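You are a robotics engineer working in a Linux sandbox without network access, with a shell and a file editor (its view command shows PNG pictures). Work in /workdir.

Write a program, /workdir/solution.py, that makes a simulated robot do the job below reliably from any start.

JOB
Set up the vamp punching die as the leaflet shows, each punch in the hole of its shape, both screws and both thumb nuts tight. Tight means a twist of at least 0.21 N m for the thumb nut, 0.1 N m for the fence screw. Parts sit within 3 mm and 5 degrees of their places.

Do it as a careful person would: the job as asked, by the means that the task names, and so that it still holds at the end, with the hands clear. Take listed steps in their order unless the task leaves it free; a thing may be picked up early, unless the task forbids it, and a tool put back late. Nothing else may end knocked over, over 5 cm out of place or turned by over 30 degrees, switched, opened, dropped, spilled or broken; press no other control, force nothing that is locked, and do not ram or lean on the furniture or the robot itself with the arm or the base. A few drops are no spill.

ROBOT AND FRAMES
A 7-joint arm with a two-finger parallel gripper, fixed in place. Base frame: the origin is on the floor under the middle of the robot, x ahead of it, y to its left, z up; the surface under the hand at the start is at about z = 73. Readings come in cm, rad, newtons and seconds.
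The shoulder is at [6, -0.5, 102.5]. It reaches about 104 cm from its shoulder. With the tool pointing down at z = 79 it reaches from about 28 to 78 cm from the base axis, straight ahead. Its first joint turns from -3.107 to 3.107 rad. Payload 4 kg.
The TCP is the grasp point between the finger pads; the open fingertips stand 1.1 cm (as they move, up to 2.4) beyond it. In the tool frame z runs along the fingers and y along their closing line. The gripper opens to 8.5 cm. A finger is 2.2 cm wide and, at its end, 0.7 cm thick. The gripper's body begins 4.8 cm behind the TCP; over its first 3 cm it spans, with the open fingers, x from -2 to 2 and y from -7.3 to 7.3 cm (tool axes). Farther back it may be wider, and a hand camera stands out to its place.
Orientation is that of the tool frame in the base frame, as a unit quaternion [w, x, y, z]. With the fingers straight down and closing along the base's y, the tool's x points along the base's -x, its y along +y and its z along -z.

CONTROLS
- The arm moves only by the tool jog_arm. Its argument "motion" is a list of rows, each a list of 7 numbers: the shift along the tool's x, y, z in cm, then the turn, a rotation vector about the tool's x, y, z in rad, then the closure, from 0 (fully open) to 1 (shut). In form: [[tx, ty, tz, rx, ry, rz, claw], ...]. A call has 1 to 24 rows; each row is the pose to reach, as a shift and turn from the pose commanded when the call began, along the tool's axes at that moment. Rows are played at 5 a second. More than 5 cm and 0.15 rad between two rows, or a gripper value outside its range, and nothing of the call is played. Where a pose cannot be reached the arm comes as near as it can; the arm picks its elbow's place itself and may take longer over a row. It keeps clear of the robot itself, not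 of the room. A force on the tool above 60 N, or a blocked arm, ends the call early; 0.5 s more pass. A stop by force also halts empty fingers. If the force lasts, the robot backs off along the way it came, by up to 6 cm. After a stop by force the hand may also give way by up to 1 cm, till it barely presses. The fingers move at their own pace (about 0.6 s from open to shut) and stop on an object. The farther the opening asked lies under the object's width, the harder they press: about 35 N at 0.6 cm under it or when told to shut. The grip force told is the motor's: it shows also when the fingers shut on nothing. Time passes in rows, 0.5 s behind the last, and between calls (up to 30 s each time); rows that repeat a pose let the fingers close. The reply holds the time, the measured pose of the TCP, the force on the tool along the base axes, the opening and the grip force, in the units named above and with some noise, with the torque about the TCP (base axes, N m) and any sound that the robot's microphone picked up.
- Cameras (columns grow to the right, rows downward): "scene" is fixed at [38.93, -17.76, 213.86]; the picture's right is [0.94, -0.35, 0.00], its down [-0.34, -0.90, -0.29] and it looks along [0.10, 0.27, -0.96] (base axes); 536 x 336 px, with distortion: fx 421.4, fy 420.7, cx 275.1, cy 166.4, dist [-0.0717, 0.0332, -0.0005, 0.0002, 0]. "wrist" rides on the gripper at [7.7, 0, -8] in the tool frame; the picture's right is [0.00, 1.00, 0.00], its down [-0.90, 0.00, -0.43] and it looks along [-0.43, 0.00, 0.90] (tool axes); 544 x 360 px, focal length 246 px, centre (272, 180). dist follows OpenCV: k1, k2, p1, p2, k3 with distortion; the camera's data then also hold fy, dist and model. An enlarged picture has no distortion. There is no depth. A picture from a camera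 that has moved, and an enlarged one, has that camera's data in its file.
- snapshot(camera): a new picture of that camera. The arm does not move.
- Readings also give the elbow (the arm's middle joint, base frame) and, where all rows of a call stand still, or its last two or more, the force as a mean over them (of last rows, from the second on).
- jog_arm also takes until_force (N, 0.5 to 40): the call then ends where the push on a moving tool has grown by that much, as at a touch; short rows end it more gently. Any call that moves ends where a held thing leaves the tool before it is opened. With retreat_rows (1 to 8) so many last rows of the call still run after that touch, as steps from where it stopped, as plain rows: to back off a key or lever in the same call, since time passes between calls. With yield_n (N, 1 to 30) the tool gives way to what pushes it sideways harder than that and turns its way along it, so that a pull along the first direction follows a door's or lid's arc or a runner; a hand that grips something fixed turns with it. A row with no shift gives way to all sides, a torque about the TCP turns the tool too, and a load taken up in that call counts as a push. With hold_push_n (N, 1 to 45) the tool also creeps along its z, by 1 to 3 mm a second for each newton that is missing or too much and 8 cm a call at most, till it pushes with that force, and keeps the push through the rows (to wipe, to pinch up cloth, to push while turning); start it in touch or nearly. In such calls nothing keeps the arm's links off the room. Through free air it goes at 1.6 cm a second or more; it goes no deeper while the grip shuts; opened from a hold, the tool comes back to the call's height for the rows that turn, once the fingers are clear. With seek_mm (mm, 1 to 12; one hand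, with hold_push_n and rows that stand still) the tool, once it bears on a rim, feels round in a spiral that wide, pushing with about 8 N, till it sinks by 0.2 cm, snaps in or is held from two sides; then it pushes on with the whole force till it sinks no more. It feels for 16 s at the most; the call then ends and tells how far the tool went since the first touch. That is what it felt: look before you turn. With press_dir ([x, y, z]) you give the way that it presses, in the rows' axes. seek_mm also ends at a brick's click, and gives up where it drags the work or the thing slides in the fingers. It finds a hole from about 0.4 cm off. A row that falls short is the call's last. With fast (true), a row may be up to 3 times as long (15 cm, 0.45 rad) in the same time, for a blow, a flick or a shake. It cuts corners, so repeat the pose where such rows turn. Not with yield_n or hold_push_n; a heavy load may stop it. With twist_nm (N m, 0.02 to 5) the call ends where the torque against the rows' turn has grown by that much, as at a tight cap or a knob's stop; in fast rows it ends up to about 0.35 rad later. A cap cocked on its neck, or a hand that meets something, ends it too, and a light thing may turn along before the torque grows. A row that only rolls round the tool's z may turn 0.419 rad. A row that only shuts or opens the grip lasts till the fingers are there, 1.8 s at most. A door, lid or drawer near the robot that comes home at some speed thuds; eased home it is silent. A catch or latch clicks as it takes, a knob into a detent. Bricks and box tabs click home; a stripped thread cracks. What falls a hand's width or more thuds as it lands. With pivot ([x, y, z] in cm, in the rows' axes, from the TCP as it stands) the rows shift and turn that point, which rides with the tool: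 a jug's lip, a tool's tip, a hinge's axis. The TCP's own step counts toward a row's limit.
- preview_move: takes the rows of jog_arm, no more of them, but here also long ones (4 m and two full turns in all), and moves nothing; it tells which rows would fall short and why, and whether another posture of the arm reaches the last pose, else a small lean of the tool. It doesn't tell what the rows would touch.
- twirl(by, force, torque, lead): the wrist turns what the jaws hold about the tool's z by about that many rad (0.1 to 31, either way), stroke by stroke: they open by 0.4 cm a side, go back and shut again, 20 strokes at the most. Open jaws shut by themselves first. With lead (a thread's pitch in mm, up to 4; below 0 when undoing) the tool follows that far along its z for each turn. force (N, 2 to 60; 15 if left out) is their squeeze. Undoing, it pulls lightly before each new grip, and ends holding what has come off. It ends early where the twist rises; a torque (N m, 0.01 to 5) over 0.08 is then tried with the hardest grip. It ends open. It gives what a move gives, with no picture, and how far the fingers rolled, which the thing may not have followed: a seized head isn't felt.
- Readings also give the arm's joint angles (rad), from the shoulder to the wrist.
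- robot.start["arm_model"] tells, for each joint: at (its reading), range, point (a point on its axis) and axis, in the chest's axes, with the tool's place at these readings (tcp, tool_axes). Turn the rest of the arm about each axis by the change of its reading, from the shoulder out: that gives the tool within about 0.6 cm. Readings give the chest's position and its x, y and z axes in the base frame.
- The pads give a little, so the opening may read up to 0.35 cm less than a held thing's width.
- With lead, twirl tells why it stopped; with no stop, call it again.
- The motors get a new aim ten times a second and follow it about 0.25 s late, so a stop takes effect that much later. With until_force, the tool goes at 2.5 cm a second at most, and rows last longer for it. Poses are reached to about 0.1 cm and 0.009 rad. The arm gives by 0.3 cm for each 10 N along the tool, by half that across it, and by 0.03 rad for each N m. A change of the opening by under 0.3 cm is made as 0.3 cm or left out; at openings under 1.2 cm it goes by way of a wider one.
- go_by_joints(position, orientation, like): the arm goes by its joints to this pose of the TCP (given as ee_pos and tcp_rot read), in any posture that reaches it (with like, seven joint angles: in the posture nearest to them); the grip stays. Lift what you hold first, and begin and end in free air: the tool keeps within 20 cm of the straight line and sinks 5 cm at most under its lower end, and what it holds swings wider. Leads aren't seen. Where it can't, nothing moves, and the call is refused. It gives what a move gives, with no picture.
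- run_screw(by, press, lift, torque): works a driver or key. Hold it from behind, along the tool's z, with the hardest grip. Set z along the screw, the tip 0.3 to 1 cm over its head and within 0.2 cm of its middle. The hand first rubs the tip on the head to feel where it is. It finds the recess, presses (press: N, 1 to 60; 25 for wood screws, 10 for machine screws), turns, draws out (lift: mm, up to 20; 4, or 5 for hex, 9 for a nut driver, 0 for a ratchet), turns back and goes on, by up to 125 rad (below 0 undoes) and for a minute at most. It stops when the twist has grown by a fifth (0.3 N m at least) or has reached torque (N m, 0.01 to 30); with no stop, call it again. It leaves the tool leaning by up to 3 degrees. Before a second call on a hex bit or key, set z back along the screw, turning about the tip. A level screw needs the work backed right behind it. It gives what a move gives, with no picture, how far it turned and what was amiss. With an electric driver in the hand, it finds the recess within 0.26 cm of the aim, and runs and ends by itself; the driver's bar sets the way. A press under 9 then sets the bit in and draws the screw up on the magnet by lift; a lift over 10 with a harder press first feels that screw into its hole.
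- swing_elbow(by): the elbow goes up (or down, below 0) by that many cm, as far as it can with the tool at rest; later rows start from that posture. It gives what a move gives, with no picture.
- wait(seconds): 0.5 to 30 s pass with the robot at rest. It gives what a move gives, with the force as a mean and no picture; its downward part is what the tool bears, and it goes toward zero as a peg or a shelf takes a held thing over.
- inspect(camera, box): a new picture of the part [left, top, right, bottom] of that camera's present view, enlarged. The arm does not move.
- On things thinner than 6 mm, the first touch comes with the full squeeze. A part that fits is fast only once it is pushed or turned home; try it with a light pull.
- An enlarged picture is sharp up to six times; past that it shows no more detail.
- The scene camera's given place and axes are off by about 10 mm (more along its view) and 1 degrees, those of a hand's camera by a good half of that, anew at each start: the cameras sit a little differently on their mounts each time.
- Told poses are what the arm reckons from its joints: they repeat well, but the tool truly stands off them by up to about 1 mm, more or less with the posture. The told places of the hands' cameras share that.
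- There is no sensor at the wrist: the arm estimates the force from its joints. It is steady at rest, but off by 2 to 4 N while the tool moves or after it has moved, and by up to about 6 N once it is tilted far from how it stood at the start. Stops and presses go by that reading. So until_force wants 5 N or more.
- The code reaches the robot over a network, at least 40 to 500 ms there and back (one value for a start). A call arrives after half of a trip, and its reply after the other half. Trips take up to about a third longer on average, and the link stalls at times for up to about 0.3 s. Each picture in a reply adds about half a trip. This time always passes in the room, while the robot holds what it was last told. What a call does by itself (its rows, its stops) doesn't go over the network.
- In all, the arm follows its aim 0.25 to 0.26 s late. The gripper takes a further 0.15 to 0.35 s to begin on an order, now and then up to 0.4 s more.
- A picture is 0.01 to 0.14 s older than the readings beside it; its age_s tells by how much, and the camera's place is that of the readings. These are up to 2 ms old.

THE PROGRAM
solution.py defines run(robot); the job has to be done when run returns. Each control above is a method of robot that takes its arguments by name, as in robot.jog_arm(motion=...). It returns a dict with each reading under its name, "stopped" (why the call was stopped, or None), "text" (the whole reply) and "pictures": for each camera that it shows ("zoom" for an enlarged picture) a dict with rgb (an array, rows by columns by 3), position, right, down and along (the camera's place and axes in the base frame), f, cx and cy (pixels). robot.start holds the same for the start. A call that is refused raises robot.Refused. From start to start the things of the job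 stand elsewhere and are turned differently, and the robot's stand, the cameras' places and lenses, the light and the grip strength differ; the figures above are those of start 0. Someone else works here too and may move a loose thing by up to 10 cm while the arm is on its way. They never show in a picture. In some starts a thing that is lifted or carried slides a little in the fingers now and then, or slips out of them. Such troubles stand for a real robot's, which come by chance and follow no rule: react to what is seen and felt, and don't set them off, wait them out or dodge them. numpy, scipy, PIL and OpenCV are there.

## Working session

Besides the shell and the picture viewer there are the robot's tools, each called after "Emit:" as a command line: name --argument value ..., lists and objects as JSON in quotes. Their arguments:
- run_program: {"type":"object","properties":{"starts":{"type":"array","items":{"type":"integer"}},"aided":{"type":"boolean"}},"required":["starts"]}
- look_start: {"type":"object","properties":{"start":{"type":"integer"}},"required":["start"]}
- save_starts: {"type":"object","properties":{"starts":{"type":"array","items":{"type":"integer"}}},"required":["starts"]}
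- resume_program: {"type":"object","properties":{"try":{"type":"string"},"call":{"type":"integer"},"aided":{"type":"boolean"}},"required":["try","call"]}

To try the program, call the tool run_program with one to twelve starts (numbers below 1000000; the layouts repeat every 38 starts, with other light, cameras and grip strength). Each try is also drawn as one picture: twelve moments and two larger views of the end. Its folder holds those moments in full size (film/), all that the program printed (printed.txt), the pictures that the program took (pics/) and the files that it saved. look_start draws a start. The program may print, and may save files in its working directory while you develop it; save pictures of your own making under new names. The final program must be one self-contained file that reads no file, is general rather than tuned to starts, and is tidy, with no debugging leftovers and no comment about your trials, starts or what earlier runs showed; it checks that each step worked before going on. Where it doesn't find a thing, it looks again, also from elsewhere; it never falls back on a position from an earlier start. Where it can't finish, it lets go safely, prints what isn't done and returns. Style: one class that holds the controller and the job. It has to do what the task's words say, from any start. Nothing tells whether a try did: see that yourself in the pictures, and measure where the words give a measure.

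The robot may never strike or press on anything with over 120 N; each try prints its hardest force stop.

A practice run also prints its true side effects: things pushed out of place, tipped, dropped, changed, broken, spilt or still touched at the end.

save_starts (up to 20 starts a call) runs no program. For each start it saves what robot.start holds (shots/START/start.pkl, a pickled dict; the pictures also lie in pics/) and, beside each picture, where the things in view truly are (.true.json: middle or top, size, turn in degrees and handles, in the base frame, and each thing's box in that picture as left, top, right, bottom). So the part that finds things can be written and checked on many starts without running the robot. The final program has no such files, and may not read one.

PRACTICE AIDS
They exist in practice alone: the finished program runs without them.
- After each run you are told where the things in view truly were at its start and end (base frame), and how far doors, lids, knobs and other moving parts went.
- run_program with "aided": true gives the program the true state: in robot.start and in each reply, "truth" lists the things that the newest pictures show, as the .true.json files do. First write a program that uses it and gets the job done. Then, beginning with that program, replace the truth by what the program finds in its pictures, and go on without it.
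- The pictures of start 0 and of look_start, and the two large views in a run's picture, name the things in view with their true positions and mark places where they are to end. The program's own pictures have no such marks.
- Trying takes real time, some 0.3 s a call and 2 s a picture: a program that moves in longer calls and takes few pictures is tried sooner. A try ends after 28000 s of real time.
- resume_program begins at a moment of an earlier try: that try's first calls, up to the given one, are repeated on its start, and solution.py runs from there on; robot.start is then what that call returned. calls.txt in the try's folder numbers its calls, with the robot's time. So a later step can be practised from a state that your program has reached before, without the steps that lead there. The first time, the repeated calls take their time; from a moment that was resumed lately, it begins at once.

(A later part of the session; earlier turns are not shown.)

View /workdir/runs/056_start2035/film.png

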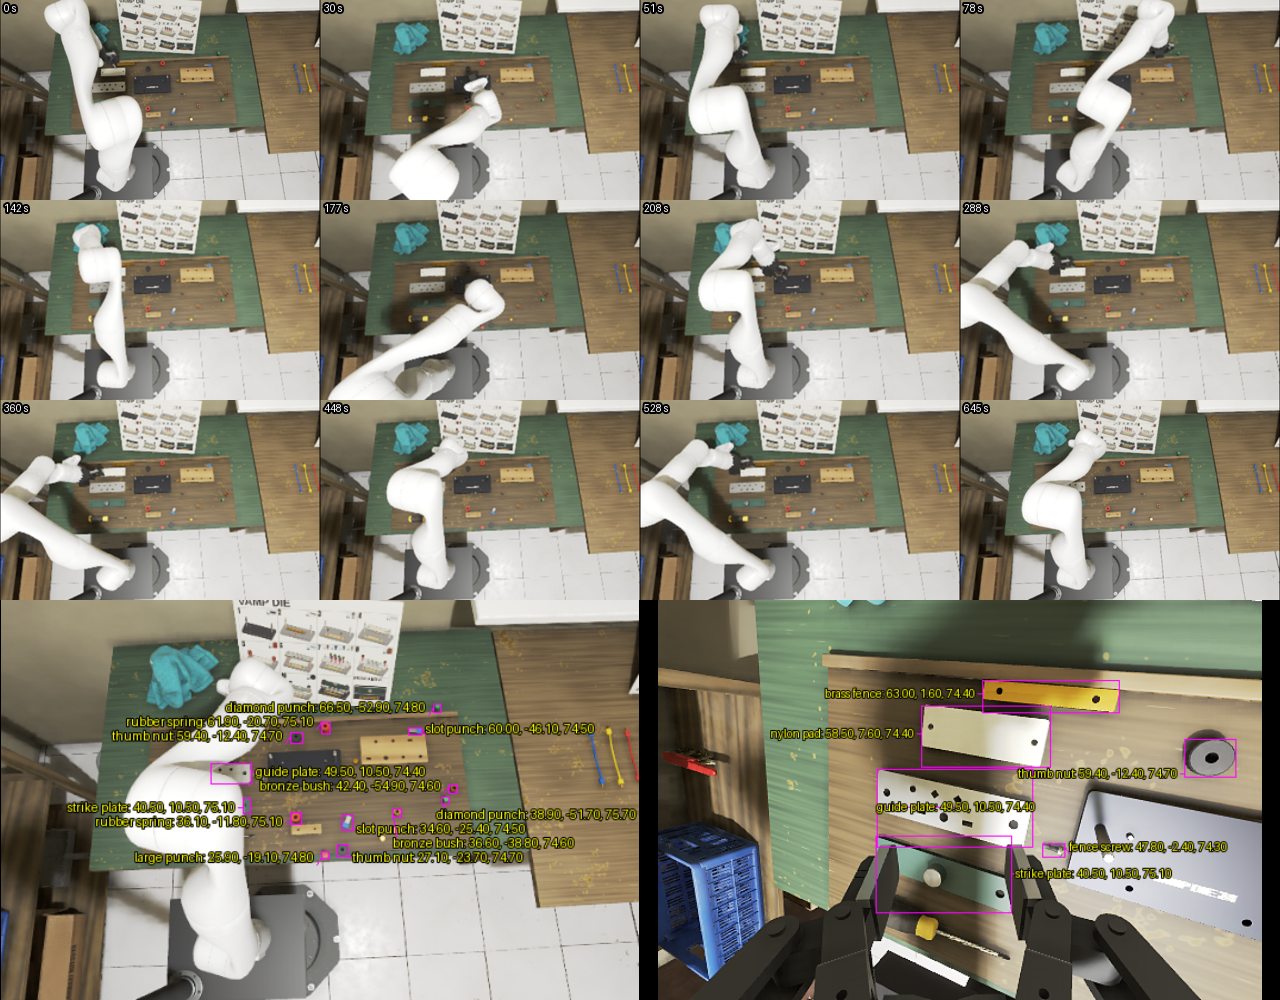

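```bash
cd /workdir && wc src/*.py && sed -n '1,/def tighten/p' src/e_class.py
```

```text
   150    728   5563 src/a_geom.py
   312   2080  16147 src/b_vision.py
    86    753   5906 src/c_1parts.py
   218   1653  12122 src/c_search.py
   112    717   4756 src/d_arm.py
   275   2019  15075 src/d_plan.py
   772   4568  41061 src/e_class.py
     4      3     46 src/z_run.py
  1929  12521 100676 total


# ---------------------------------------------------------------- the job

class Setback(Exception):
    """A move did not work out."""


class DieSetter:
    """Finds the die and its parts with the hand's camera and puts them together.

    A thing is a record of its sort and its place, whether it is trusted to be there and whether it is seated.
    """

    def __init__(self, robot):
        self.robot = robot
        self.troubles = Setback, robot.Refused, ValueError, cv2.error
        self.read(robot.start)
        self.goal = self.here
        self.claw = 1 - min(self.opening / FULL_OPENING, 1)
        self.lens = robot.start['pictures']['wrist']
        self.told_mount = inv(self.here) @ self.told_eye(self.lens)
        self.correction, self.balance = np.eye(4), np.ones(3, np.float32)
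        self.board = self.base = self.backdrop = self.room = self.held = None
        self.steps = [Record(sort=sort, seat=seat, thing=None, tries=0, heights=[], firm=False, tight=False)
                      for sort, seat in LEAFLET_STEPS]
        self.things = []
        self.surveys = 0
        self.outdated = True

    # ------------------------------------------------------------ moving

    def read(self, reply):
        self.here = pose(reply['ee_pos'], Rotation.from_quat(np.roll(reply['tcp_rot'], -1)).as_rotvec())
        self.joints = np.array(reply['joint angles'])
        self.opening = reply['grip_width']
        return reply

    def set_opening(self, opening):
        self.claw = float(np.clip(1 - opening / FULL_OPENING, 0, 1))
        self.read(self.robot.jog_arm(motion=[[0] * 6 + [self.claw]]))

    def play(self, poses, **guards):
        """Takes the tool through the poses. Returns why it stopped early, or None."""
        stopped = None
        while poses and not stopped:
            back, rows = inv(self.goal), []
            for place in poses[:24]:
                step = back @ place
                if rows and norm(turn_of(step)) > 1.5:
                    break
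                rows.append([*step[:3, 3], *turn_of(step), self.claw])
            reply = self.read(self.robot.jog_arm(motion=rows, **guards))
            stopped = reply['stopped'] or ('a pose is out of reach' if 'out of reach' in reply['text'] else None)
            self.goal, poses = self.here if stopped else poses[len(rows) - 1], poses[len(rows):]
        if self.held and (self.opening < self.held.least or 'left the tool' in (stopped or '')):
            lost = self.held.thing
            self.forget(lost)
            self.release()
            raise Setback(f'the {lost.sort.name} has slipped out')
        return stopped

    def move(self, poses):
        """Goes through free air and comes to rest."""
        stopped = self.play(poses + poses[-1:] * 2)
        if stopped:
            raise Setback(stopped)
        self.goal = between(self.goal, self.here, 0.5)

    def lack(self, tool):
        """How much higher than this pose the hand and what it holds have to be for free travel."""
        if self.room is None:
            return 0
        points = np.concatenate(hand_points(1, 6))
        if self.held:
            points = np.r_[points, carry(self.held.pose, self.held.thing.sort.body.points)]
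        return sunk(self.room.near, carry(tool, points)) + 1.2

    def route(self, target):
        """Poses along a way that clears everything: up, over and down to the target. None if there is none."""
        start, step = self.goal, 2.5 if self.held else 4.5
        ends = raised(start, self.lack(start)), target
        for _ in range(20):
            way = swing(*ends, self.joints, step)
            lacking = max(map(self.lack, way))
            if lacking < 0.3:
                up = line(start, ends[0], step) + [ends[0]] if ends[0] is not start else []
                down = [ends[1]] + line(ends[1], target, step) if ends[1] is not target else []
                return up + way + down
            level = min(end[2, 3] for end in ends) + lacking + 0.5
            ends = [raised(end, level - end[2, 3]) for end in ends]
        return None

    def travel(self, target):
        """Goes to the target, or as low over it as is safe."""
        if abs(self.joints[2]) > 0.6:
            self.read(self.robot.swing_elbow(by=30))
        target = raised(target, self.lack(target))
        way = self.route(target)
        if way is None or self.lack(target) > 1:
            raise Setback('the way is not free')
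        self.move(way)

    def take_posture(self, target):
        """Goes to a pose in free air with the elbow straight up."""
        with suppress(self.robot.Refused):
            self.read(self.robot.go_by_joints(
                position=target[:3, 3].tolist(), like=joints_for(target).tolist(),
                orientation=np.roll(Rotation.from_matrix(target[:3, :3]).as_quat(), 1).tolist()))
            self.goal = self.here
        self.travel(target)

    @staticmethod
    def backed_off(tool, distance):
        """The pose moved as nearly upward as the fingers can slide along what is between them."""
        return nudged(tool, unit(Z - tool[2, 1] * tool[:3, 1]) * distance)

    def lower(self, tool, slowly, force):
        """Brings the tool down to this pose, the last cm slowly, or till it meets the force. Returns the way left."""
        above, near = self.backed_off(tool, max(slowly, 2.5)), self.backed_off(tool, slowly)
        way = line(self.goal, above, 2) + line(above, near, 1) if self.goal[2, 3] > above[2, 3] + 0.3 else []
        self.play(way + line((way or [self.goal])[-1], tool, 0.24) + [tool] * 2, until_force=force)
        return self.here[2, 3] - tool[2, 3]

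    def press(self, poses, force, **guards):
        """Takes the tool through the poses while it pushes straight down."""
        self.play(poses, hold_push_n=force, press_dir=(-self.goal[2, :3]).tolist(), **guards)
        self.goal = self.here

    def withdraw(self):
        self.move(line(self.goal, self.backed_off(self.goal, 2.5), 0.9))

    # ------------------------------------------------------------ looking

    @staticmethod
    def told_eye(picture):
        return np.r_[np.c_[picture['right'], picture['down'], picture['along'], picture['position']], [[0, 0, 0, 1]]]

    @property
    def mount(self):
        return self.told_mount @ self.correction

    def photo(self, points, margin):
        """A picture of the hand's camera that is enlarged to these points and a margin (cm) round them."""
        lens = self.lens
        size = np.array(lens['rgb'].shape[1::-1])
        seen = carry(inv(self.here @ self.mount), points)
        pixels = project(Record(f=lens['f'], centre=(lens['cx'], lens['cy'])), seen)
        span = np.ptp(pixels, axis=0) + 2 * margin * lens['f'] / seen[:, 2].mean()
        half = size / 2 * np.clip((span / size).max(), 1 / 6, 0.99)
        middle = np.clip((pixels.min(0) + pixels.max(0)) / 2, half, size - half)
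        reply = self.robot.inspect(camera='wrist', box=np.r_[middle - half, middle + half].tolist())
        picture = reply['pictures']['zoom']
        told = self.told_eye(picture)
        return Record(rgb=picture['rgb'], f=picture['f'], centre=np.array([picture['cx'], picture['cy']]) - 0.5,
                      scale=picture['f'] / seen[:, 2].mean(), told=told, eye=told @ self.correction,
                      opening=self.opening, balance=self.balance, blockers=[(fingers(self.opening), inv(self.mount))])

    def viewpoint(self, point, yaw, distance, lean=(0, 0, 0)):
        """A pose from which the camera sees the point above the fingers, looking down but for the lean."""
        sight = carry(self.mount, unit(np.array([0, -0.24, 1])) * distance)
        options = []
        for extra in deg(np.arange(-40, 51, 5)):
            tool = pose(point, outward(point, -90) * extra) @ pose(turn=lean) @ hand(yaw, deg(12)) @ pose(-sight)
            options.append((-abs(extra) - 2 * strain(tool) - 0.1 * max(0, self.lack(tool)), tool))
        return best_of(options)[1]

    def look_round(self, middle, distance, turn, subjects):
        """Two pictures of each subject (its points): from left and right of the middle, or as turned (degrees)."""
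        axis, views = outward(middle, turn), []
        for lean in sorted((-22, 22), key=lambda lean: lean * np.cross(axis, self.here[:3, 3] - middle)[2]):
            self.travel(self.viewpoint(middle, bearing(middle), distance, axis * deg(lean)))
            views.append([self.photo(points, 1.6) for points in subjects])
        return list(zip(*views))

    def look_at_die(self, turn, height=3, *subjects):
        """Two pictures of the whole die and two of each subject on it."""
        place = self.base.place
        return self.look_round(carry(place, Z * height), 25, turn, [carry(place, BASE.body.points), *subjects])

    def calibrate_on_fingers(self):
        """Finds where the camera really sits on the hand, and its colour cast, from how it sees the grey fingers."""
        views = []
        for opening in (7, 1.2):
            self.set_opening(opening)
            view = self.photo(carry(self.here @ PAD_FRAME, pads(self.opening).points), 1.1)
            views.append(changed(view, eye=np.eye(4), blockers=[]))
            grey = view.rgb[open_pixels(view) == 0].mean(0) + 1
            self.balance = np.float32(grey.max() / grey)
        for reach, step in ((2.6, 0.16), (0.7, 0.06)):
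            shifts, place = grid_of(step, 0.6 * reach, 0.6 * reach, reach), inv(self.mount) @ PAD_FRAME
            score = sum(slide([view], pads(view.opening), [place], [shifts], 0.6 * step) for view in views)
            place = nudged(place, shifts[score.argmax()])
            figures, (support, _) = align(
                [(view, pads(view.opening), lambda figures: pose(figures[:3], figures[3:]) @ place) for view in views],
                [0.3] * 3 + [0.01] * 3, (0.2, 0.2, 0.15, 0.1, 0.1, 0.05, 0.05))
            self.correction = inv(self.told_mount) @ PAD_FRAME @ inv(pose(figures[:3], figures[3:]) @ place)
        return support.min()

    def calibrate_on_die(self, views, place):
        """Turns the camera about the finger pads till its views of the base agree. Returns their support and its place.

        Each view may be off by a little, as the arm is not quite where it reckons.
        """
        pivot = pose(inv(self.mount)[:3, 3])

        def corrected(figures):
            return self.correction @ pivot @ pose(turn=figures[:3]) @ inv(pivot)

        def moved(figures):
            return nudged(place, figures[3:6], Z * figures[6])

        def seen_from(i):
            return lambda figures: (pose((*figures[7 + 2 * i:9 + 2 * i], 0))
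                                    @ inv(views[i].told @ corrected(figures)) @ moved(figures))

        figures, (support, _) = align([(view, BASE.body, seen_from(i)) for i, view in enumerate(views)],
                                      [0.005] * 3 + [1, 1, 1, 0.05] + [0.03] * 2 * len(views),
                                      (0.2, 0.2, 0.15, 0.1, 0.1, 0.05, 0.05))
        self.correction = corrected(figures)
        return support.min(), moved(figures)

    def seek_die(self, heading):
        """Looks for the die's base in this direction and calibrates the camera on it. Returns its place."""
        middle = carry(pose(SHOULDER * (1, 1, 0), Z * heading), [53, 0, 73.5])
        self.take_posture(self.viewpoint(middle, heading, 46))
        on_fingers = self.calibrate_on_fingers()
        area = pose(middle, Z * heading) @ pose((-24, -42, 0.4))
        views = [self.photo(carry(area, [(4, side, 0), (44, side + 44, 0)]), 0) for side in (0, 40)]
        place, views = best_of(find_base(views, area, (48, 84)))[1], []
        for yaw, lean in deg([(-80, 0), (0, -18), (80, 0), (20, 28)]):
            self.travel(self.viewpoint(carry(place, Z * 3), yaw_of(place[:, 1]) + yaw, 28, place[:3, 0] * lean))
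            views.append(self.photo(carry(place, BASE.body.points), 1.5))
            place = best_pose(views, BASE.body, [place], grid_of(0.2, 1.4, 1.4, 1.4), 0.15)
            place = refine(views, BASE.body, place, (1, 1, 1, 0, 0, 0.05), (0.4, 0.3, 0.2))[1]
        on_die, place = self.calibrate_on_die(views, place)
        self.note('calib', on_fingers, on_die, self.correction[:3, 3], turn_of(self.correction), place[:3, 3], turn_of(place))
        if min(on_fingers, on_die) < 0.3:
            raise Setback('the die is not there')
        return place

    def set_board(self, place):
        """Takes the die's base to be at this place, in the middle of the board."""
        self.board, self.backdrop = place, (BACKDROP, place)
        self.base = Record(sort=BASE, place=place, seated=True, trusted=True, support=0.6)
        self.things = [self.base]
        self.chart()

    def feel_level(self):
        """Touches the base with the shut fingers, which tells its height better than the pictures do."""
        point = carry(self.board, Z * (BASE.grip[1] + tip_reach(0)))
        self.claw = 1
        self.travel(raised(pose(point) @ hand(bearing(point)), 3))
        error = self.lower(pose(point - 0.5 * Z) @ hand(bearing(point)), 1, 7) - 0.5
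        self.withdraw()
        self.note('level', self.board[2, 3], error)
        if abs(error) < 0.35:
            self.set_board(nudged(self.board, Z * error))

    def find_die(self):
        """Finds the die's base, and with it the board."""
        for heading in bearing(self.here[:3, 3]) + deg([0, -30, 30, -15, 15, -55]):
            with suppress(*self.troubles):
                self.set_board(self.seek_die(heading))
                self.feel_level()
                return
        raise Setback('the die is not to be found')

    def find_leaflet(self):
        """Finds the leaflet's stand. Till then the hand keeps away from all that is behind the board's rail."""
        board = self.board
        places = [board @ pose((0, 21, -0.9), Z * turn) @ pose(turn=X * deg(60)) for turn in deg(np.arange(-24, 25, 2))]
        shifts = grid_of(0.7, 21, 7, 0) @ board[:3, :3].T
        for lean in deg([38, 25]):
            self.travel(self.viewpoint(carry(board, (0, 25, 8)), yaw_of(board[:, 1]), 46, board[:3, 0] * lean))
            views = [self.photo(carry(places[12], LEAFLET.points), 12)]
            support, place = refine(views, LEAFLET, best_pose(views, LEAFLET, places, shifts, 0.5),
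                                    (1, 1, 0.3, 0.03, 0.03, 0.05), (1.5, 1, 0.7, 0.5))
            self.note('leaflet', support, self.where(place))
            if support > 0.5:
                self.backdrop = STAND, place
                self.chart()
                return

    def bodies(self, but=None):
        known = [(thing.sort.bulk, thing.place) for thing in self.things if thing.trusted and thing is not but]
< truncated lines 296-367 >
...                     if step.sort is sort and step.tries and not self.is_seated(step)]

    def find_things(self, views):
        """Finds anew all that is not yet seated."""
        self.things = [thing for thing in self.things if thing.seated]
        area, extent = self.board @ pose((-54, -27, 0)), (108, 46)
        edges_at = lru_cache(lambda height: plan_edges(views, area @ pose(Z * height), extent, 0.3))
        for sort in FLAT_SORTS + SMALL_SORTS:
            count = sort.count - sum(thing.sort is sort for thing in self.things)
            if not count:
                continue
            seen = amid(views, self.bodies() + [self.backdrop] + [(FLOOR, self.board)] * (sort is SCREW))
            if sort.colour:
                fits = find_small(seen, sort, count, area, extent, self.footing())
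            else:
                fits = find_flat(seen, edges_at, sort, self.footing())
            fits = distinct(sort, fits + [find_seated(seen, sort, socket) for socket in self.sockets(sort)])
            self.note('found', sort.name, np.array([support for support, _ in fits]))
            spare = 2 * (sum(support > sort.sure for support, _ in fits) < count)
            for support, place in fits[:count + spare]:
                gaps = [norm(carry(thing.place, thing.sort.body.middle) - carry(place, sort.body.middle))
                        for thing in self.things]
                if support > 0.75 * sort.sure and min(gaps) > 0.9:
                    trusted = count > 0 and support > sort.sure
                    self.things.append(Record(sort=sort, place=place, seated=False, trusted=trusted))
                    count -= 1
        self.outdated = False
        self.chart()

    def examine(self, thing):
        """Looks closely at a thing from two sides, or from four, and corrects its place. Forgets it if it is gone."""
        sort, views = thing.sort, []
        self.chart()
        for turn in (0, 90):
            middle, points = carry(thing.place, sort.body.middle), carry(thing.place, sort.body.points)
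            on_die = carry(inv(self.base.place), middle)
            if (abs(on_die[:2]) < (11, 6)).all():
                wide, close = self.look_at_die(turn, on_die[2], points)
                self.follow_die(wide)
                close = [steadied(view, whole, self.base.place)
                         for view, whole in zip(close, amid(wide, self.bodies(self.base)))]
            else:
                close, = self.look_round(middle, 20 if sort.colour else 25, turn, [points])
            views += close
            seen, ground = amid(views, self.bodies(thing)), self.footing(thing)
            support, place = locate(seen, sort, thing.place, ground)
            self.note('examine', sort.name, round(support, 2), self.where(place), 'was', self.where(thing.place))
            if support > sort.sure + 0.03 * (not turn):
                thing.place, thing.trusted = settled(seen, sort, place, ground), True
                return
            if support < 0.4 * sort.sure:
                break
        self.forget(thing)
        raise Setback(f'the {sort.name} is not where it was')

    def forget(self, thing):
        """Gives up a place at which a thing is not; if it surely was there, all loose things have to be found anew."""
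        self.things = [other for other in self.things if other is not thing]
        self.outdated |= thing.trusted
        thing.seated = False

    # ------------------------------------------------------------ handling

    def grasp(self, thing, grip):
        """Takes hold of a thing, after a last look from right above."""
        sort = thing.sort
        tool = tool_for(grip, sort, thing.place, self.room)
        self.claw = 1 - max(grip.opening, 4) / FULL_OPENING
        self.travel(raised(tool, 4.5))
        views = amid([self.photo(carry(thing.place, sort.body.points), 1.2)], self.bodies(thing))
        support, place = refine(views, sort.body, thing.place, (0.1, 0.1, 0, 0, 0, 0.03), (0.15, 0.1, 0.08))
        self.note('last look', round(support, 2), (place - thing.place)[:3, 3], 'tool', self.where(tool), self.joints)
        if support < 0.6 * sort.sure:
            raise Setback(f'the {sort.name} has moved')
        tool = place @ inv(thing.place) @ tool
        self.set_opening(grip.opening)
        short = self.lower(tool, 0.8, 7)
        if short > 0.35:
            raise Setback(f'the fingers meet something over the {sort.name}')
        if self.goal is not tool:
            self.move([nudged(self.goal, Z * 0.12)])
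        missed = (inv(self.here) @ tool)[:3, 3] * (1, 0, 1)
        self.set_opening(0)
        self.note('gripped', round(short, 2), self.opening, round(grip.width, 2), missed)
        if not -0.4 - sort.give < self.opening - grip.width < 0.3:
            self.set_opening(grip.opening)
            self.withdraw()
            raise Setback(f'the fingers did not close on the {sort.name}')
        self.held = Record(thing=thing, grip=grip, pose=nudged(inv(grip.pose), missed), origin=thing.place,
                           down=-tool[2, :3], least=max(0.3, self.opening - 0.6))

    def has_slid(self):
        """Looks how the part sits in the fingers now. Returns whether that has changed."""
        held, expected = self.held, self.held.pose
        view = changed(self.photo(carry(self.here @ expected, held.thing.sort.body.points), 1.3), eye=self.mount)
        pinch = Z * (tip_reach(held.grip.width) - 0.75)
        held.pose = find_in_hand(view, held.thing.sort, expected, pinch, [held.down, -self.here[2, :3]])
        self.note('in hand', (held.pose - expected)[:3, 3], turn_of(held.pose @ inv(expected)), self.opening)
        return held.pose is not expected

    def put(self, place, seating):
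        """Brings the held part to the place, feeling for the way in if that is its seat, and lets it go."""
        held, sort = self.held, self.held.thing.sort
        tool = tool_for(held.grip, sort, place, self.room)
        if tool is None:
            raise Setback(f'there is no room to put the {sort.name} down')
        place = tool @ inv(held.grip.pose)
        self.travel(raised(place @ inv(held.pose), 3))
        if self.has_slid():
            if seating and hand_costs(place @ inv(held.pose), held.grip, self.room, 0.2)[0] == np.inf:
                raise Setback(f'the {sort.name} has slid in the fingers')
            self.travel(raised(place @ inv(held.pose), 3))
        tool = place @ inv(held.pose)
        short = self.lower(tool, sunk(self.room.roomy, carry(place, sort.body.points)) + 0.6, 12 if seating else 6)
        self.note('put', round(short, 2), self.where(tool), self.joints)
        if seating and short > 0.4:
            self.press([self.goal] * 3, 10, seek_mm=5)
            self.note('sought', (self.here - tool)[:3, 3])
            if self.here[2, 3] - tool[2, 3] > 0.4:
                raise Setback(f'the {sort.name} does not go into its seat')
        held.thing.place = nudged(place, -Z * sort.drop * seating)
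        if seating and sort is SCREW:
            self.lead_to_thread(held.thing, sort.drop + (self.goal - tool)[2, 3])
        self.release()

    def lead_to_thread(self, screw, height):
        """Draws the held screw, and with it the fence, over its thread, then lowers it as far as the fingers can go."""
        aside = min(carry(self.base.place, THREADS) - screw.place[:3, 3], key=norm) * (1, 1, 0)
        tool = nudged(self.goal, aside)
        self.play([tool] * 2, until_force=7)
        deeper = room_below(tool, self.held.grip, self.room, height)
        self.lower(nudged(tool, -Z * deeper), deeper, 7)
        self.note('led', aside @ self.base.place[:3, :3], round(deeper, 2), round((tool - self.here)[2, 3], 2))

    def release(self):
        self.set_opening(self.held.grip.opening)
        self.held = None
        self.withdraw()

    def set_aside(self):
        """Puts what the hand holds down on a free spot."""
        held, sort = self.held, self.held.thing.sort
        self.withdraw()
        places = [stop.place for stop in resting_places(sort, held.origin, self.room.wide)] + [held.origin]
        reachable = (place for place in places if tool_for(held.grip, sort, place, self.room) is not None)
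        self.put(next(reachable, held.origin), False)

    def shift(self, thing, seat):
        """Takes a thing to its seat, or else to where it can be gripped better. Returns whether it could."""
        self.chart(but=thing)
        for gap in (0.35, 0.17):
            grip, place = choose_grip(thing.sort, thing.place, seat, self.room, gap)
            if grip:
                self.note('plan', thing.sort.name, grip.costs, grip.width, gap, 'seat' if place is seat else self.where(place))
                self.grasp(thing, grip)
                self.withdraw()
                self.put(place, place is seat)
                return True
        return False

    def slide_fence(self, thing, seat):
        """Slides the fence to its seat if it lies by it, as screws may stand in it. Returns whether it could.

        It turns about the hole that is nearest to home. If it hangs over the base's edge it is raised level first.
        """
        start, end = way_home(thing.place, seat)
        if norm((start - end)[:2, 3]) > 1.5 or abs(start - end)[2, 3] > 0.55 or start[2, 2] < np.cos(deg(15)):
            return False
        self.chart(but=thing)
        grip = cheapest(narrowed(narrowed(grips(FENCE, 0.35), FENCE, thing.place, self.room), FENCE, seat, self.room))
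        if not grip:
            return False
        self.grasp(thing, grip)
        first, (start, end) = self.goal, way_home(self.goal @ self.held.pose, seat)
        level = nudged(start, turn=np.cross(start[:3, 2], Z) * (thing.place[2, 3] < seat[2, 3] - 0.1))
        end = nudged(level, (end - level)[:3, 3] * (1, 1, 0), Z * turn_of(end @ inv(level)))
        way = [place @ inv(start) @ first for place in line(start, level, 0.15) + line(level, end, 0.15)]
        self.play(way + way[-1:] * 2, until_force=10)
        self.note('slid', self.goal is way[-1], (end - start)[:3, 3] @ self.base.place[:3, :3], turn_of(end @ inv(start)))
        self.relocate(thing, self.goal @ inv(first) @ thing.place)
        self.release()
        return True

    def drag(self, thing):
        """Presses the shut fingers on a part and draws it to where there is room for them. Returns whether it could."""
        tool, shift = choose_drag(thing.sort, thing.place, self.room)
        if tool is None:
            return False
        self.note('drag', self.where(tool), shift @ self.board[:3, :3])
        self.claw = 1
        self.travel(raised(tool, 3))
        self.lower(nudged(tool, -0.4 * Z), 1.2, 5)
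        end = nudged(self.goal, shift)
        self.press([self.goal] * 3 + line(self.goal, end, 0.25) + [end], 8)
        self.withdraw()
        thing.place = nudged(thing.place, shift if thing.sort.turns else shift / 2)
        return True

    def clear_neighbour(self, thing):
        """Takes the nearest loose part away from a thing. Returns whether it could."""
        def distance(other):
            ends = [carry(one.place, one.sort.body.points[::4]) for one in (thing, other)]
            return norm(ends[0][:, None] - ends[1], axis=2).min()

        loose = [other for other in self.things if not other.seated and other.sort.name in PART_NAMES]
        for other in sorted(loose, key=distance):
            if other is not thing and distance(other) < 6:
                self.note('neighbour', other.sort.name)
                self.examine(other)
                if self.shift(other, None):
                    self.examine(other)
                    return True
        return False

    def recover(self):
        """Frees the hand after a setback and looks whether the die has been pushed."""
        if self.held:
            self.set_aside()
        if not self.outdated:
            self.chart()
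            self.follow_die(self.look_at_die(0)[0])

    # ------------------------------------------------------------ the leaflet's steps

    @staticmethod
    def is_seated(step):
        return bool(step.thing and step.thing.seated)

    def open_steps(self):
        """The steps that are not done, the next one first. Of a pair of screws or nuts the higher one is turned."""
        def order(step):
            return PART_NAMES.index(step.sort.name), -step.thing.place[2, 3] if self.is_seated(step) else -np.inf

        return sorted((step for step in self.steps if not self.is_seated(step) or step.sort.thread and not step.tight),
                      key=order)

    def seat(self, step):
        """Where the step's part has to go: on the base, or for a screw into the fence's hole."""
        seat = self.base.place @ step.seat
        if step.sort is SCREW:
            holes = carry(self.steps[0].thing.place, [X * 4.5, X * -4.5]) - seat[:3, 3]
            seat = nudged(seat, min(holes, key=norm) * (1, 1, 0))
        return seat

    @staticmethod
    def leeway(step):
        """By how many times its play a part may seem to be off: more when it is seen so again and again."""
        return min(1 + 0.1 * step.tries, 1.8)

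    def sits(self, thing, step, extra=0.0):
        """Whether the thing is in the step's seat, or screwed down from there."""
        seat, leeway = self.seat(step), self.leeway(step) + extra
        if step.sort.thread:
            seat = nudged(seat, Z * min(0, thing.place[2, 3] - seat[2, 3]))
        gap, angle = likeness(step.sort, thing.place, seat)
        return gap < leeway * step.sort.play[0] and angle < leeway * deg(step.sort.play[1])

    def candidate(self, step):
        """The loose thing to go on with; the board is surveyed if none is known."""
        def loose():
            return [thing for thing in self.things if thing.sort is step.sort and not thing.seated]

        if self.outdated or not loose():
            self.survey()
        if not loose():
            step.tries += 2
            raise Setback(f'no {step.sort.name} is to be found')
        return min(loose(), key=lambda thing: (not thing.trusted, norm((thing.place - self.seat(step))[:3, 3])))

    def install(self, step):
        """Brings a part one move nearer to the step's seat, or sees that it is there."""
        sort, thing = step.sort, self.candidate(step)
        self.examine(thing)
        seat = self.seat(step)
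        if self.sits(thing, step):
            step.thing, thing.seated = thing, True
            self.note('SEATED', sort.name, self.where(thing.place))
            if not (sort is FENCE or sort.thread):
                thing.place = seat
        elif not (sort is FENCE and self.slide_fence(thing, seat) or self.shift(thing, nudged(seat, Z * sort.drop))
                  or self.drag(thing) or self.clear_neighbour(thing)):
            raise Setback(f'the {sort.name} cannot be gripped')

    def tighten(self, step):
```

```bash
cd /workdir && cat src/d_plan.py; sed -n 294,368p src/e_class.py
```

```text
# ---------------------------------------------------------------- choosing grips

def box_skin(x, y, z, step):
    points = np.array(list(product(*[np.linspace(*span, int(np.ptp(span) / step + 1.99)) for span in (x, y, z)])))
    return points[((points == points.min(0)) | (points == points.max(0))).any(1)]


@lru_cache
def hand_points(width, opening):
    """Points of the fingers, and of the rest of the hand, while it closes from the opening to the width."""
    tip, inner, outer = tip_reach(width), width / 2, opening / 2
    finger = np.r_[box_skin((-1.1, 1.1), (inner, outer + 0.7), (tip - 0.55, tip), 0.37),
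                   box_skin((-1.1, 1.1), (inner, outer + 1.3), (tip - 2, tip - 0.55), 0.37),
                   box_skin((-1.1, 1.1), (inner, outer + 1.3), (tip - 3.5, tip - 2.4), 0.6)]
    rest = np.r_[box_skin((-1.4, 1.4), (inner + 0.5, outer + 3.4), (tip - 5, tip - 3.5), 1.1),
                 box_skin((-2, 2), (inner + 1, min(outer + 4.3, 7.3)), (tip - 6.5, tip - 5), 1.4),
                 box_skin((-2, 2), (0, 6.3 + opening / 8.5), (-8, -4.8), 1.5),
                 box_skin((6.5, 9.7), (0, 1.4), (-11.4, -8.3), 1.6),
                 box_skin((4, 7.4), (0, 4.8), (-16.5, -13.5), 1.7), box_skin((-5.5, -3.1), (0, 2), (-12, -8), 2),
                 [(x, y, z) for x, y in disc(9.2, corners=12)[:7] for z in np.arange(-9.5, -36, -2.5)]]
    return [np.r_[half, half * (1, -1, 1)] for half in (finger, rest)]


def holds(sort):
    """Ways to pinch a part: a frame with y along the closing line, the width, the length of touch along z, a cost."""
    result = []
    for number, (outline, bottom, top, *_) in enumerate(sort.prisms[:2 if sort.body.top > 2 and sort.colour else 1]):
        asides = [0, 2, -2, 4, -4] if not sort.colour else [0, 0.3, -0.3] if sort.turns and not number else [0]
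        for angle, aside in product(circle_of(4)[:4 // (sort.turns or 4)], asides):
            frame = pose(turn=Z * angle) @ pose((aside, 0, (bottom + top) / 2))
            result.append((frame, np.ptp(outline @ frame[:2, 1]), top - bottom, number + 0.4 * abs(aside)))
    if sort.colour:
        result.append((pose(sort.body.middle, X * sort.lying), sort.body.top, 0.5, 2.2))
    return [hold for hold in result if hold[1] < 7]


def grips(sort, gap):
    """The hand's attitudes in a part's frame, each with the offsets that put the pads on the part and their costs."""
    result = []
    offsets = grid_of(0.125, 1.25, 0, 1.25)

    def within_pads(points):
        points = points + offsets[:, None] - 0.75 * Z
        return np.minimum(1.1 - abs(points[..., 0]), -points[..., 2])

    for frame, width, length, cost in holds(sort):
        points = carry(inv(frame), sort.body.points)
        wider = points[abs(points[:, 1]) > width / 2 + 0.12]
        for tilt in circle_of(48) if sort.colour else deg([0, 7.5, -7.5, 15, -15]):
            turn = pose(turn=Y * (np.pi + tilt))
            touch = within_pads(np.outer(np.linspace(-0.45, 0.45, 10) * length, turn[2, :3]))
            firm = (touch / 0.35).clip(0, 1).mean(1) * length / min(length, 1.2)
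            costs = cost + 2 * (1 - firm).clip(0) + 0.25 * abs(offsets[:, 0]) + 0.1 * abs(offsets[:, 2] + 0.4)
            costs[(firm < 0.4) | (within_pads(wider @ turn[:3, :3]) > -0.15).any(1)] = np.inf
            result += priced(Record(pose=frame @ turn @ pose(-Z * (tip_reach(width) - 0.75)), offsets=-offsets,
                                    taken=np.zeros(3), width=width, opening=np.ptp(points[:, 1]) + 2 * gap), costs)
    return result


def priced(grip, costs):
    """A list with the grip at these costs, less the offsets that are ruled out; empty if all are."""
    keep = np.isfinite(costs)
    return [changed(grip, offsets=grip.offsets[keep], costs=costs[keep])] * bool(keep.any())


def axial(options):
    """The grips that hold a part from above and on its axis."""
    return [kept for grip in options if grip.pose[2, 2] < -0.9999
            for kept in priced(grip, np.where(grip.offsets[:, 0] == 0, grip.costs, np.inf))]


def cheapest(options, works=bool):
    """The best of the grips that works, with its best offset alone; None if there is none."""
    for grip in sorted(options, key=lambda option: option.costs.min()):
        best = grip.costs.argmin()
        grip = changed(grip, pose=grip.pose @ pose(grip.offsets[best]), taken=grip.offsets[best],
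                       offsets=np.zeros((1, 3)), costs=grip.costs[[best]])
        if works(grip):
            return grip
    return None


def alike(sort, place):
    """The poses in which the part is just where it is at this place."""
    level = 0 if sort.turns else np.arctan2(place[2, 1], place[2, 0]) * (abs(place[2, 2]) < 0.9999)
    angles = circle_of(sort.turns or 16)
    if not sort.turns and abs(place[2, 2]) < 0.5:
        angles = np.r_[angles, deg([-8, 8, 172, 188])]
    spins = [place @ pose(turn=Z * (level + angle)) for angle in angles]
    return spins + [spin @ pose(Z * sort.body.top, Y * np.pi) for spin in spins if sort.flips]


def likeness(sort, place, wanted):
    """How far (cm, rad) the part at this place is from the wanted one."""
    gap = norm(carry(place, sort.body.middle) - carry(wanted, sort.body.middle))
    angle = min(norm(turn_of(inv(wanted) @ same)) if sort.turns else angle_between(same[:3, 2], wanted[:3, 2])
                for same in alike(sort, place))
    return gap, angle


def way_home(place, seat):
    """Of the fence's holes, the one that is nearest to where it belongs: its pose now and in the seat."""
    return min(((place @ hole, same @ hole) for same in alike(FENCE, seat) for hole in (pose(X * 4.5), pose(X * -4.5))),
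               key=lambda ends: norm((ends[0] - ends[1])[:3, 3]))


def surroundings(ground):
    """The map of heights with the margins that the fingers need and like, and those for the hand."""
    return Record(ground=ground, tight=widened(ground, 0.1), roomy=widened(ground, 0.4), wide=widened(ground, 0.7),
                  near=widened(widened(ground, 1.3), 1.3))


def hand_costs(tool, grip, room, slack=0.0):
    """What it costs to bring the hand down to each of the grip's offsets from this pose; infinite where it can't."""
    tilt, roll = np.arccos(min(1, -tool[2, 2] * 0.999999)), abs(tool[2, 1])
    cost = 0.5 * tilt ** 2 + 6 * roll ** 2 if tilt < deg(64) and roll < 0.4 else np.inf
    if cost < np.inf:
        middle = tool @ pose(-grip.taken)
        cost += strain(middle) + 0.5 * strain(nudged(middle, Z * 7))
    if cost == np.inf:
        return np.full(len(grip.offsets), np.inf)
    shifts = (grip.offsets @ tool[:3, :3].T)[:, None]

    def depth(layer, points):
        points = carry(tool, points)
        points = points[height_at(room.near, points + shifts.mean(0)) > points[:, 2] + shifts[..., 2].min() - 1]
        return sunk(layer, points + shifts) if len(points) else np.full(len(shifts), -1)

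    fingertips, rest = hand_points(grip.width, grip.opening)
    blocked = (depth(room.tight, fingertips) > slack - 0.07) | (depth(room.wide, rest) > slack - 0.4)
    return np.where(blocked, np.inf, cost + 2 * (depth(room.roomy, fingertips) + 0.22).clip(0, 0.5))


def room_below(tool, grip, room, limit):
    """How much farther down from this pose the hand can go, short of the limit."""
    return max((depth for depth in np.arange(0, limit - 0.07, 0.05)
                if hand_costs(nudged(tool, -Z * depth), grip, room)[0] < np.inf), default=0)


def narrowed(options, sort, place, room):
    """The grips with which the part can be taken from this place or put there, with the cost of that added."""
    poses = alike(sort, place)
    return [kept for grip in options for kept in
            priced(grip, grip.costs + np.min([hand_costs(same @ grip.pose, grip, room) for same in poses], axis=0))]


def tool_for(grip, sort, place, room, slack=0.01):
    """The best pose of the tool while this one grip has the part at the place; None if there is none."""
    cost, tool = min(((hand_costs(same @ grip.pose, grip, room, slack)[0], same @ grip.pose)
                      for same in alike(sort, place)), key=lambda option: option[0])
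    return tool if cost < np.inf else None


def clearance(ground):
    """A map of how far the bare board reaches round each cell."""
    bare = np.uint8(abs(ground.heights - ground.level) < 0.05)
    return changed(ground, heights=cv2.distanceTransform(bare, cv2.DIST_L2, 5) * CELL)


def free_spots(ground):
    """Points on the bare board with room round them, in easy reach; the best first."""
    room = clearance(ground).heights[::5, ::5]
    points = np.indices(room.shape).reshape(2, -1).T * 5 * CELL + ground.corner
    room = room.ravel()
    merit = np.where(room > 2.5, room.clip(0, 7) - 0.15 * abs(norm(points - SHOULDER[:2], axis=1) - 56), -np.inf)
    result = []
    while len(result) < 6 and merit.max() > -np.inf:
        result.append(np.r_[points[merit.argmax()], ground.level])
        merit[norm(points - result[-1][:2], axis=1) < 6] = -np.inf
    return result


def resting_places(sort, origin, ground):
    """Stops on free spots for a part that comes from the origin, each with its place, its way to rest and a cost."""
    ways = []
    if sort.colour:
        ways += [(heading, sort.lying, 0.3 * sort.flips) for heading in (0, 180, -25, -155, 25, 155, 90, -90)]
    if sort is not SCREW and sort is not SLOT:
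        ways += [(heading, 0, 1.5 * (sort.body.top > 3)) for heading in (0, 90, 45, -45)[:4 if sort.turns else 1]]
    if origin[2, 2] < -0.9 and not sort.flips:
        ways.append((0, np.pi, 0.5))
    stops = []
    for (rank, spot), (heading, tilt, cost) in product(enumerate(free_spots(ground)), ways):
        place = pose(spot, Z * (bearing(spot) + deg(heading))) @ pose(turn=X * tilt) @ pose(-sort.body.middle)
        points = carry(place, sort.body.points)
        if height_at(ground, points).max() < ground.level + 0.05:
            stops.append(Record(place=nudged(place, Z * (ground.level - points[:, 2].min())), way=(heading, tilt),
                                cost=cost + 0.08 * rank + 0.01 * norm(spot - origin[:3, 3])))
    return sorted(stops, key=lambda stop: stop.cost)


def leading_on(stops, sort, onward, room):
    """The stops from which one of the onward grips can take the part, with the cost of that added; the best first."""
    pairs = ((stop, cheapest(narrowed(onward, sort, stop.place, room))) for stop in stops)
    return sorted((changed(stop, cost=stop.cost + grip.costs[0]) for stop, grip in pairs if grip),
                  key=lambda stop: stop.cost)


def leading_to(stops, sort, options, room):
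    """The grips that can put the part down at one of the stops, with the cost of the whole way on."""
    best_stops = {stop.way: stop for stop in reversed(stops)}.values()
    found = [changed(grip, costs=grip.costs + stop.cost)
             for stop in best_stops for grip in narrowed(options, sort, stop.place, room)]
    return list({grip.pose.tobytes(): grip for grip in sorted(found, key=lambda grip: -grip.costs.min())}.values())


def choose_grip(sort, place, seat, room, gap):
    """A grip on the part, and where to take it with that: to its seat, or to a stop that leads to a better grip.

    Without a seat the part only has to go to a free spot. Returns two None if it cannot be gripped.
    """
    def plans_for(choices, target, cost):
        grip = cheapest(narrowed(choices, sort, target, room),
                        lambda grip: all(tool_for(grip, sort, end, room) is not None for end in (place, target)))
        return [(cost + grip.costs[0], grip, target)] if grip else []

    options = grips(sort, gap)
    picks, onward, plans = narrowed(options, sort, place, room), options, []
    if picks and seat is not None:
        onward = narrowed(axial(options) if sort is NUT else options, sort, seat, room)
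        plans = plans_for(axial(picks) if sort is NUT else picks, seat, 0)
    if picks and not (plans and plans[0][0] < 2.5):
        stops = [stop for stop in resting_places(sort, place, room.wide)
                 if np.dot(likeness(sort, place, stop.place), (1, 6)) > 2]
        for _ in range(3):
            useful = leading_on(stops, sort, onward, room)
            plans += islice((plan for stop in useful for plan in plans_for(picks, stop.place, stop.cost)), 6)
            if plans:
                break
            onward = leading_to(useful, sort, options, room)
    return min(plans, key=lambda plan: plan[0], default=(0, None, None))[1:]


def ways_out(sort, place, room):
    """Shifts over the board that give the fingers room beside a part that is hemmed in; the best first."""
    points, space, solid = carry(place, sort.body.points), clearance(room.ground), widened(room.ground, -0.2)
    touches = np.array(list(product((-0.7, 0, 0.7), (-1, 1), [0])))
    pinches = np.array([carry(place @ frame, touches * (1, width / 2 + 0.6, 0))
                        for frame, width, *_ in holds(sort) if abs((place @ frame)[2, 1]) < 0.4 or not sort.turns])
    options = []
    for shift in grid_of(0.5, 4, 4, 0):
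        swept = points + np.outer(np.linspace(0, 1, 8), shift)[:, None]
        if norm(shift) > 0.9 and sunk(solid, swept).max() < max(0.15, sunk(solid, points) + 0.01):
            free, apart = height_at(space, pinches + shift).min(1).max(), height_at(space, points + shift).min()
            options.append((min(free, 2) + 0.5 * min(apart, 1) - 0.15 * norm(shift), shift))
    return [shift for _, shift in sorted(options, key=lambda option: -option[0])[:12]]


def choose_drag(sort, place, room):
    """The pose of the shut fingers on a part that is hemmed in, and the shift that draws it clear; or two None.

    A round part that lies would roll out from under the fingers, so they set on behind its top.
    """
    upright = abs(place[2, 2]) > 0.7
    if upright and sort.body.top > 2:
        return None, None
    top = np.r_[carry(place, Z * np.mean(sort.grip))[:2], carry(place, sort.body.corners[0])[:, 2].max()]
    behind = 0 if upright or sort.turns else 0.3 * np.ptp(sort.outline[:, 0])
    tips, aside, pinches = hand_points(0, 0)[0], grid_of(0.2, 0.6, 0.6, 0), grips(sort, 0.25)
    for shift in ways_out(sort, place, room):
        options, aim = [], top - behind * (unit(shift) + 0.5 * Z)
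        for yaw, lean in product(circle_of(24), deg([0, 12, 25, 38])):
            tool = pose(turn=outward(top, -90) * lean) @ hand(yaw)
            turned = carry(tool, tips)
            tool[:3, 3] = aim - turned[turned[:, 2] < turned[:, 2].min() + 0.05].mean(0)
            fist = Record(width=0, opening=0, offsets=aside @ tool[:3, :3], taken=np.zeros(3))
            costs = sum(hand_costs(nudged(tool, share * shift), fist, room) for share in (0, 0.5, 1))
            costs = costs + (3 + 20 * behind) * norm(aside, axis=1) + 4 * lean
            options.append((-costs.min(), nudged(tool, aside[costs.argmin()])))
        merit, tool = best_of(options)
        if merit > -np.inf and narrowed(pinches, sort, nudged(place, shift), room):
            return tool, shift
    return None, None
    def footing(self, but=None):
        """The map of what a loose part may rest on; the fence does not rest on the screws that stand in it."""
        bodies = [pair for pair in self.bodies(but) if not (but and but.sort is FENCE and pair[0] is SCREW.bulk)]
        return widened(relief(self.board[:3, 3], [(BOARD, self.board)] + bodies), -0.1)

    def backing(self, views, place):
        """How well the views bear out the die at this place, with all that is seated on it."""
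        motion = place @ inv(self.base.place)
        parts = [(thing.sort.body, motion @ thing.place) for thing in self.things if thing.seated]
        return np.average([refine(amid(views, parts[:i] + parts[i + 1:]), *part, (0.1, 0.1, 0.1, 0, 0, 0), (0.15,))[0]
                           for i, part in enumerate(parts)], weights=[body.radius for body, _ in parts])

    def relocate(self, carrier, place):
        """Takes a flat thing to be at this place, with all that stands on it."""
        back, half = inv(carrier.place), carrier.sort.outline.max(0)
        for thing in self.things:
            if (abs(back @ thing.place)[:2, 3] < half).all():
                thing.place = place @ back @ thing.place

    def follow_die(self, views):
        """Corrects the place of the base, which is loose on the board, and of all that is on it."""
        base = self.base
        place = track(amid(views, self.bodies(base)), BASE, base.place)[1]
        support = self.backing(views, place)
        if support < 0.7 * base.support:
            fits = find_base(views, base.place @ pose((-25, -20, 0)), (50, 40))
            places = [nudged(afar, Z * (base.place - afar)[2, 3]) for _, afar in fits]
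            rival, afar = best_of((self.backing(views, afar), afar) for afar in places)
            if rival > max(1.3 * support, BASE.sure):
                self.relocate(base, afar)
                support, place = rival, track(amid(views, self.bodies(base)), BASE, afar)[1]
        self.note('die', round(support, 2), self.where(place, True))
        if support < BASE.sure:
            self.outdated = True
            raise Setback('the die is not where it was')
        base.support = support
        self.relocate(base, place)
        fence = self.steps[0]
        if self.is_seated(fence) and not any(step.firm for step in self.steps):
            support, place = track(amid(views, self.bodies(fence.thing)), FENCE, fence.thing.place)
            self.relocate(fence.thing, place)
            fence.thing.seated = support > FENCE.sure and self.sits(fence.thing, fence, 0.4)
            self.note('fence', round(support, 2), self.where(fence.thing.place), fence.thing.seated)

    def survey(self):
        """Looks over the whole board from three sides, each time from other places, and finds what is on it."""
        columns = (-28, 0, 28) if self.surveys % 3 < 2 else (-42, -14, 14, 42)
        way = (-1) ** self.surveys
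        self.surveys += 1
        views = []
        for column, (forward, sideways), row in product(columns, ((14, -19), (-15, 0), (14, 19)), (7, -15.5)):
            tile = self.board @ pose((column, row, 1))
            lean = tile[:3, :3] @ deg([way * forward + 0.6 * (row + 5), sideways - 0.4 * column, 0])
            self.travel(self.viewpoint(tile[:3, 3], yaw_of(tile[:, 1]), 37, lean))
            views.append(self.photo(carry(tile, np.c_[diamond(1) * (24, 17.5), np.zeros(4)]), 0.4))
        if self.surveys > 1:
            views += [view for turn in (45, 135) for view in self.look_at_die(turn)[0]]
            self.follow_die(views)
        self.find_things(views)

    def sockets(self, sort):
        """The holes and seats in which a part of this sort may stand without being known to."""
        holes = [thing.place @ hole for thing in self.things for other, hole in thing.sort.sockets if other is sort]
        return holes + [self.base.place @ step.seat for step in self.steps
                        if step.sort is sort and step.tries and not self.is_seated(step)]

    def find_things(self, views):
        """Finds anew all that is not yet seated."""
        self.things = [thing for thing in self.things if thing.seated]
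        area, extent = self.board @ pose((-54, -27, 0)), (108, 46)
        edges_at = lru_cache(lambda height: plan_edges(views, area @ pose(Z * height), extent, 0.3))
        for sort in FLAT_SORTS + SMALL_SORTS:
            count = sort.count - sum(thing.sort is sort for thing in self.things)
            if not count:
                continue
```

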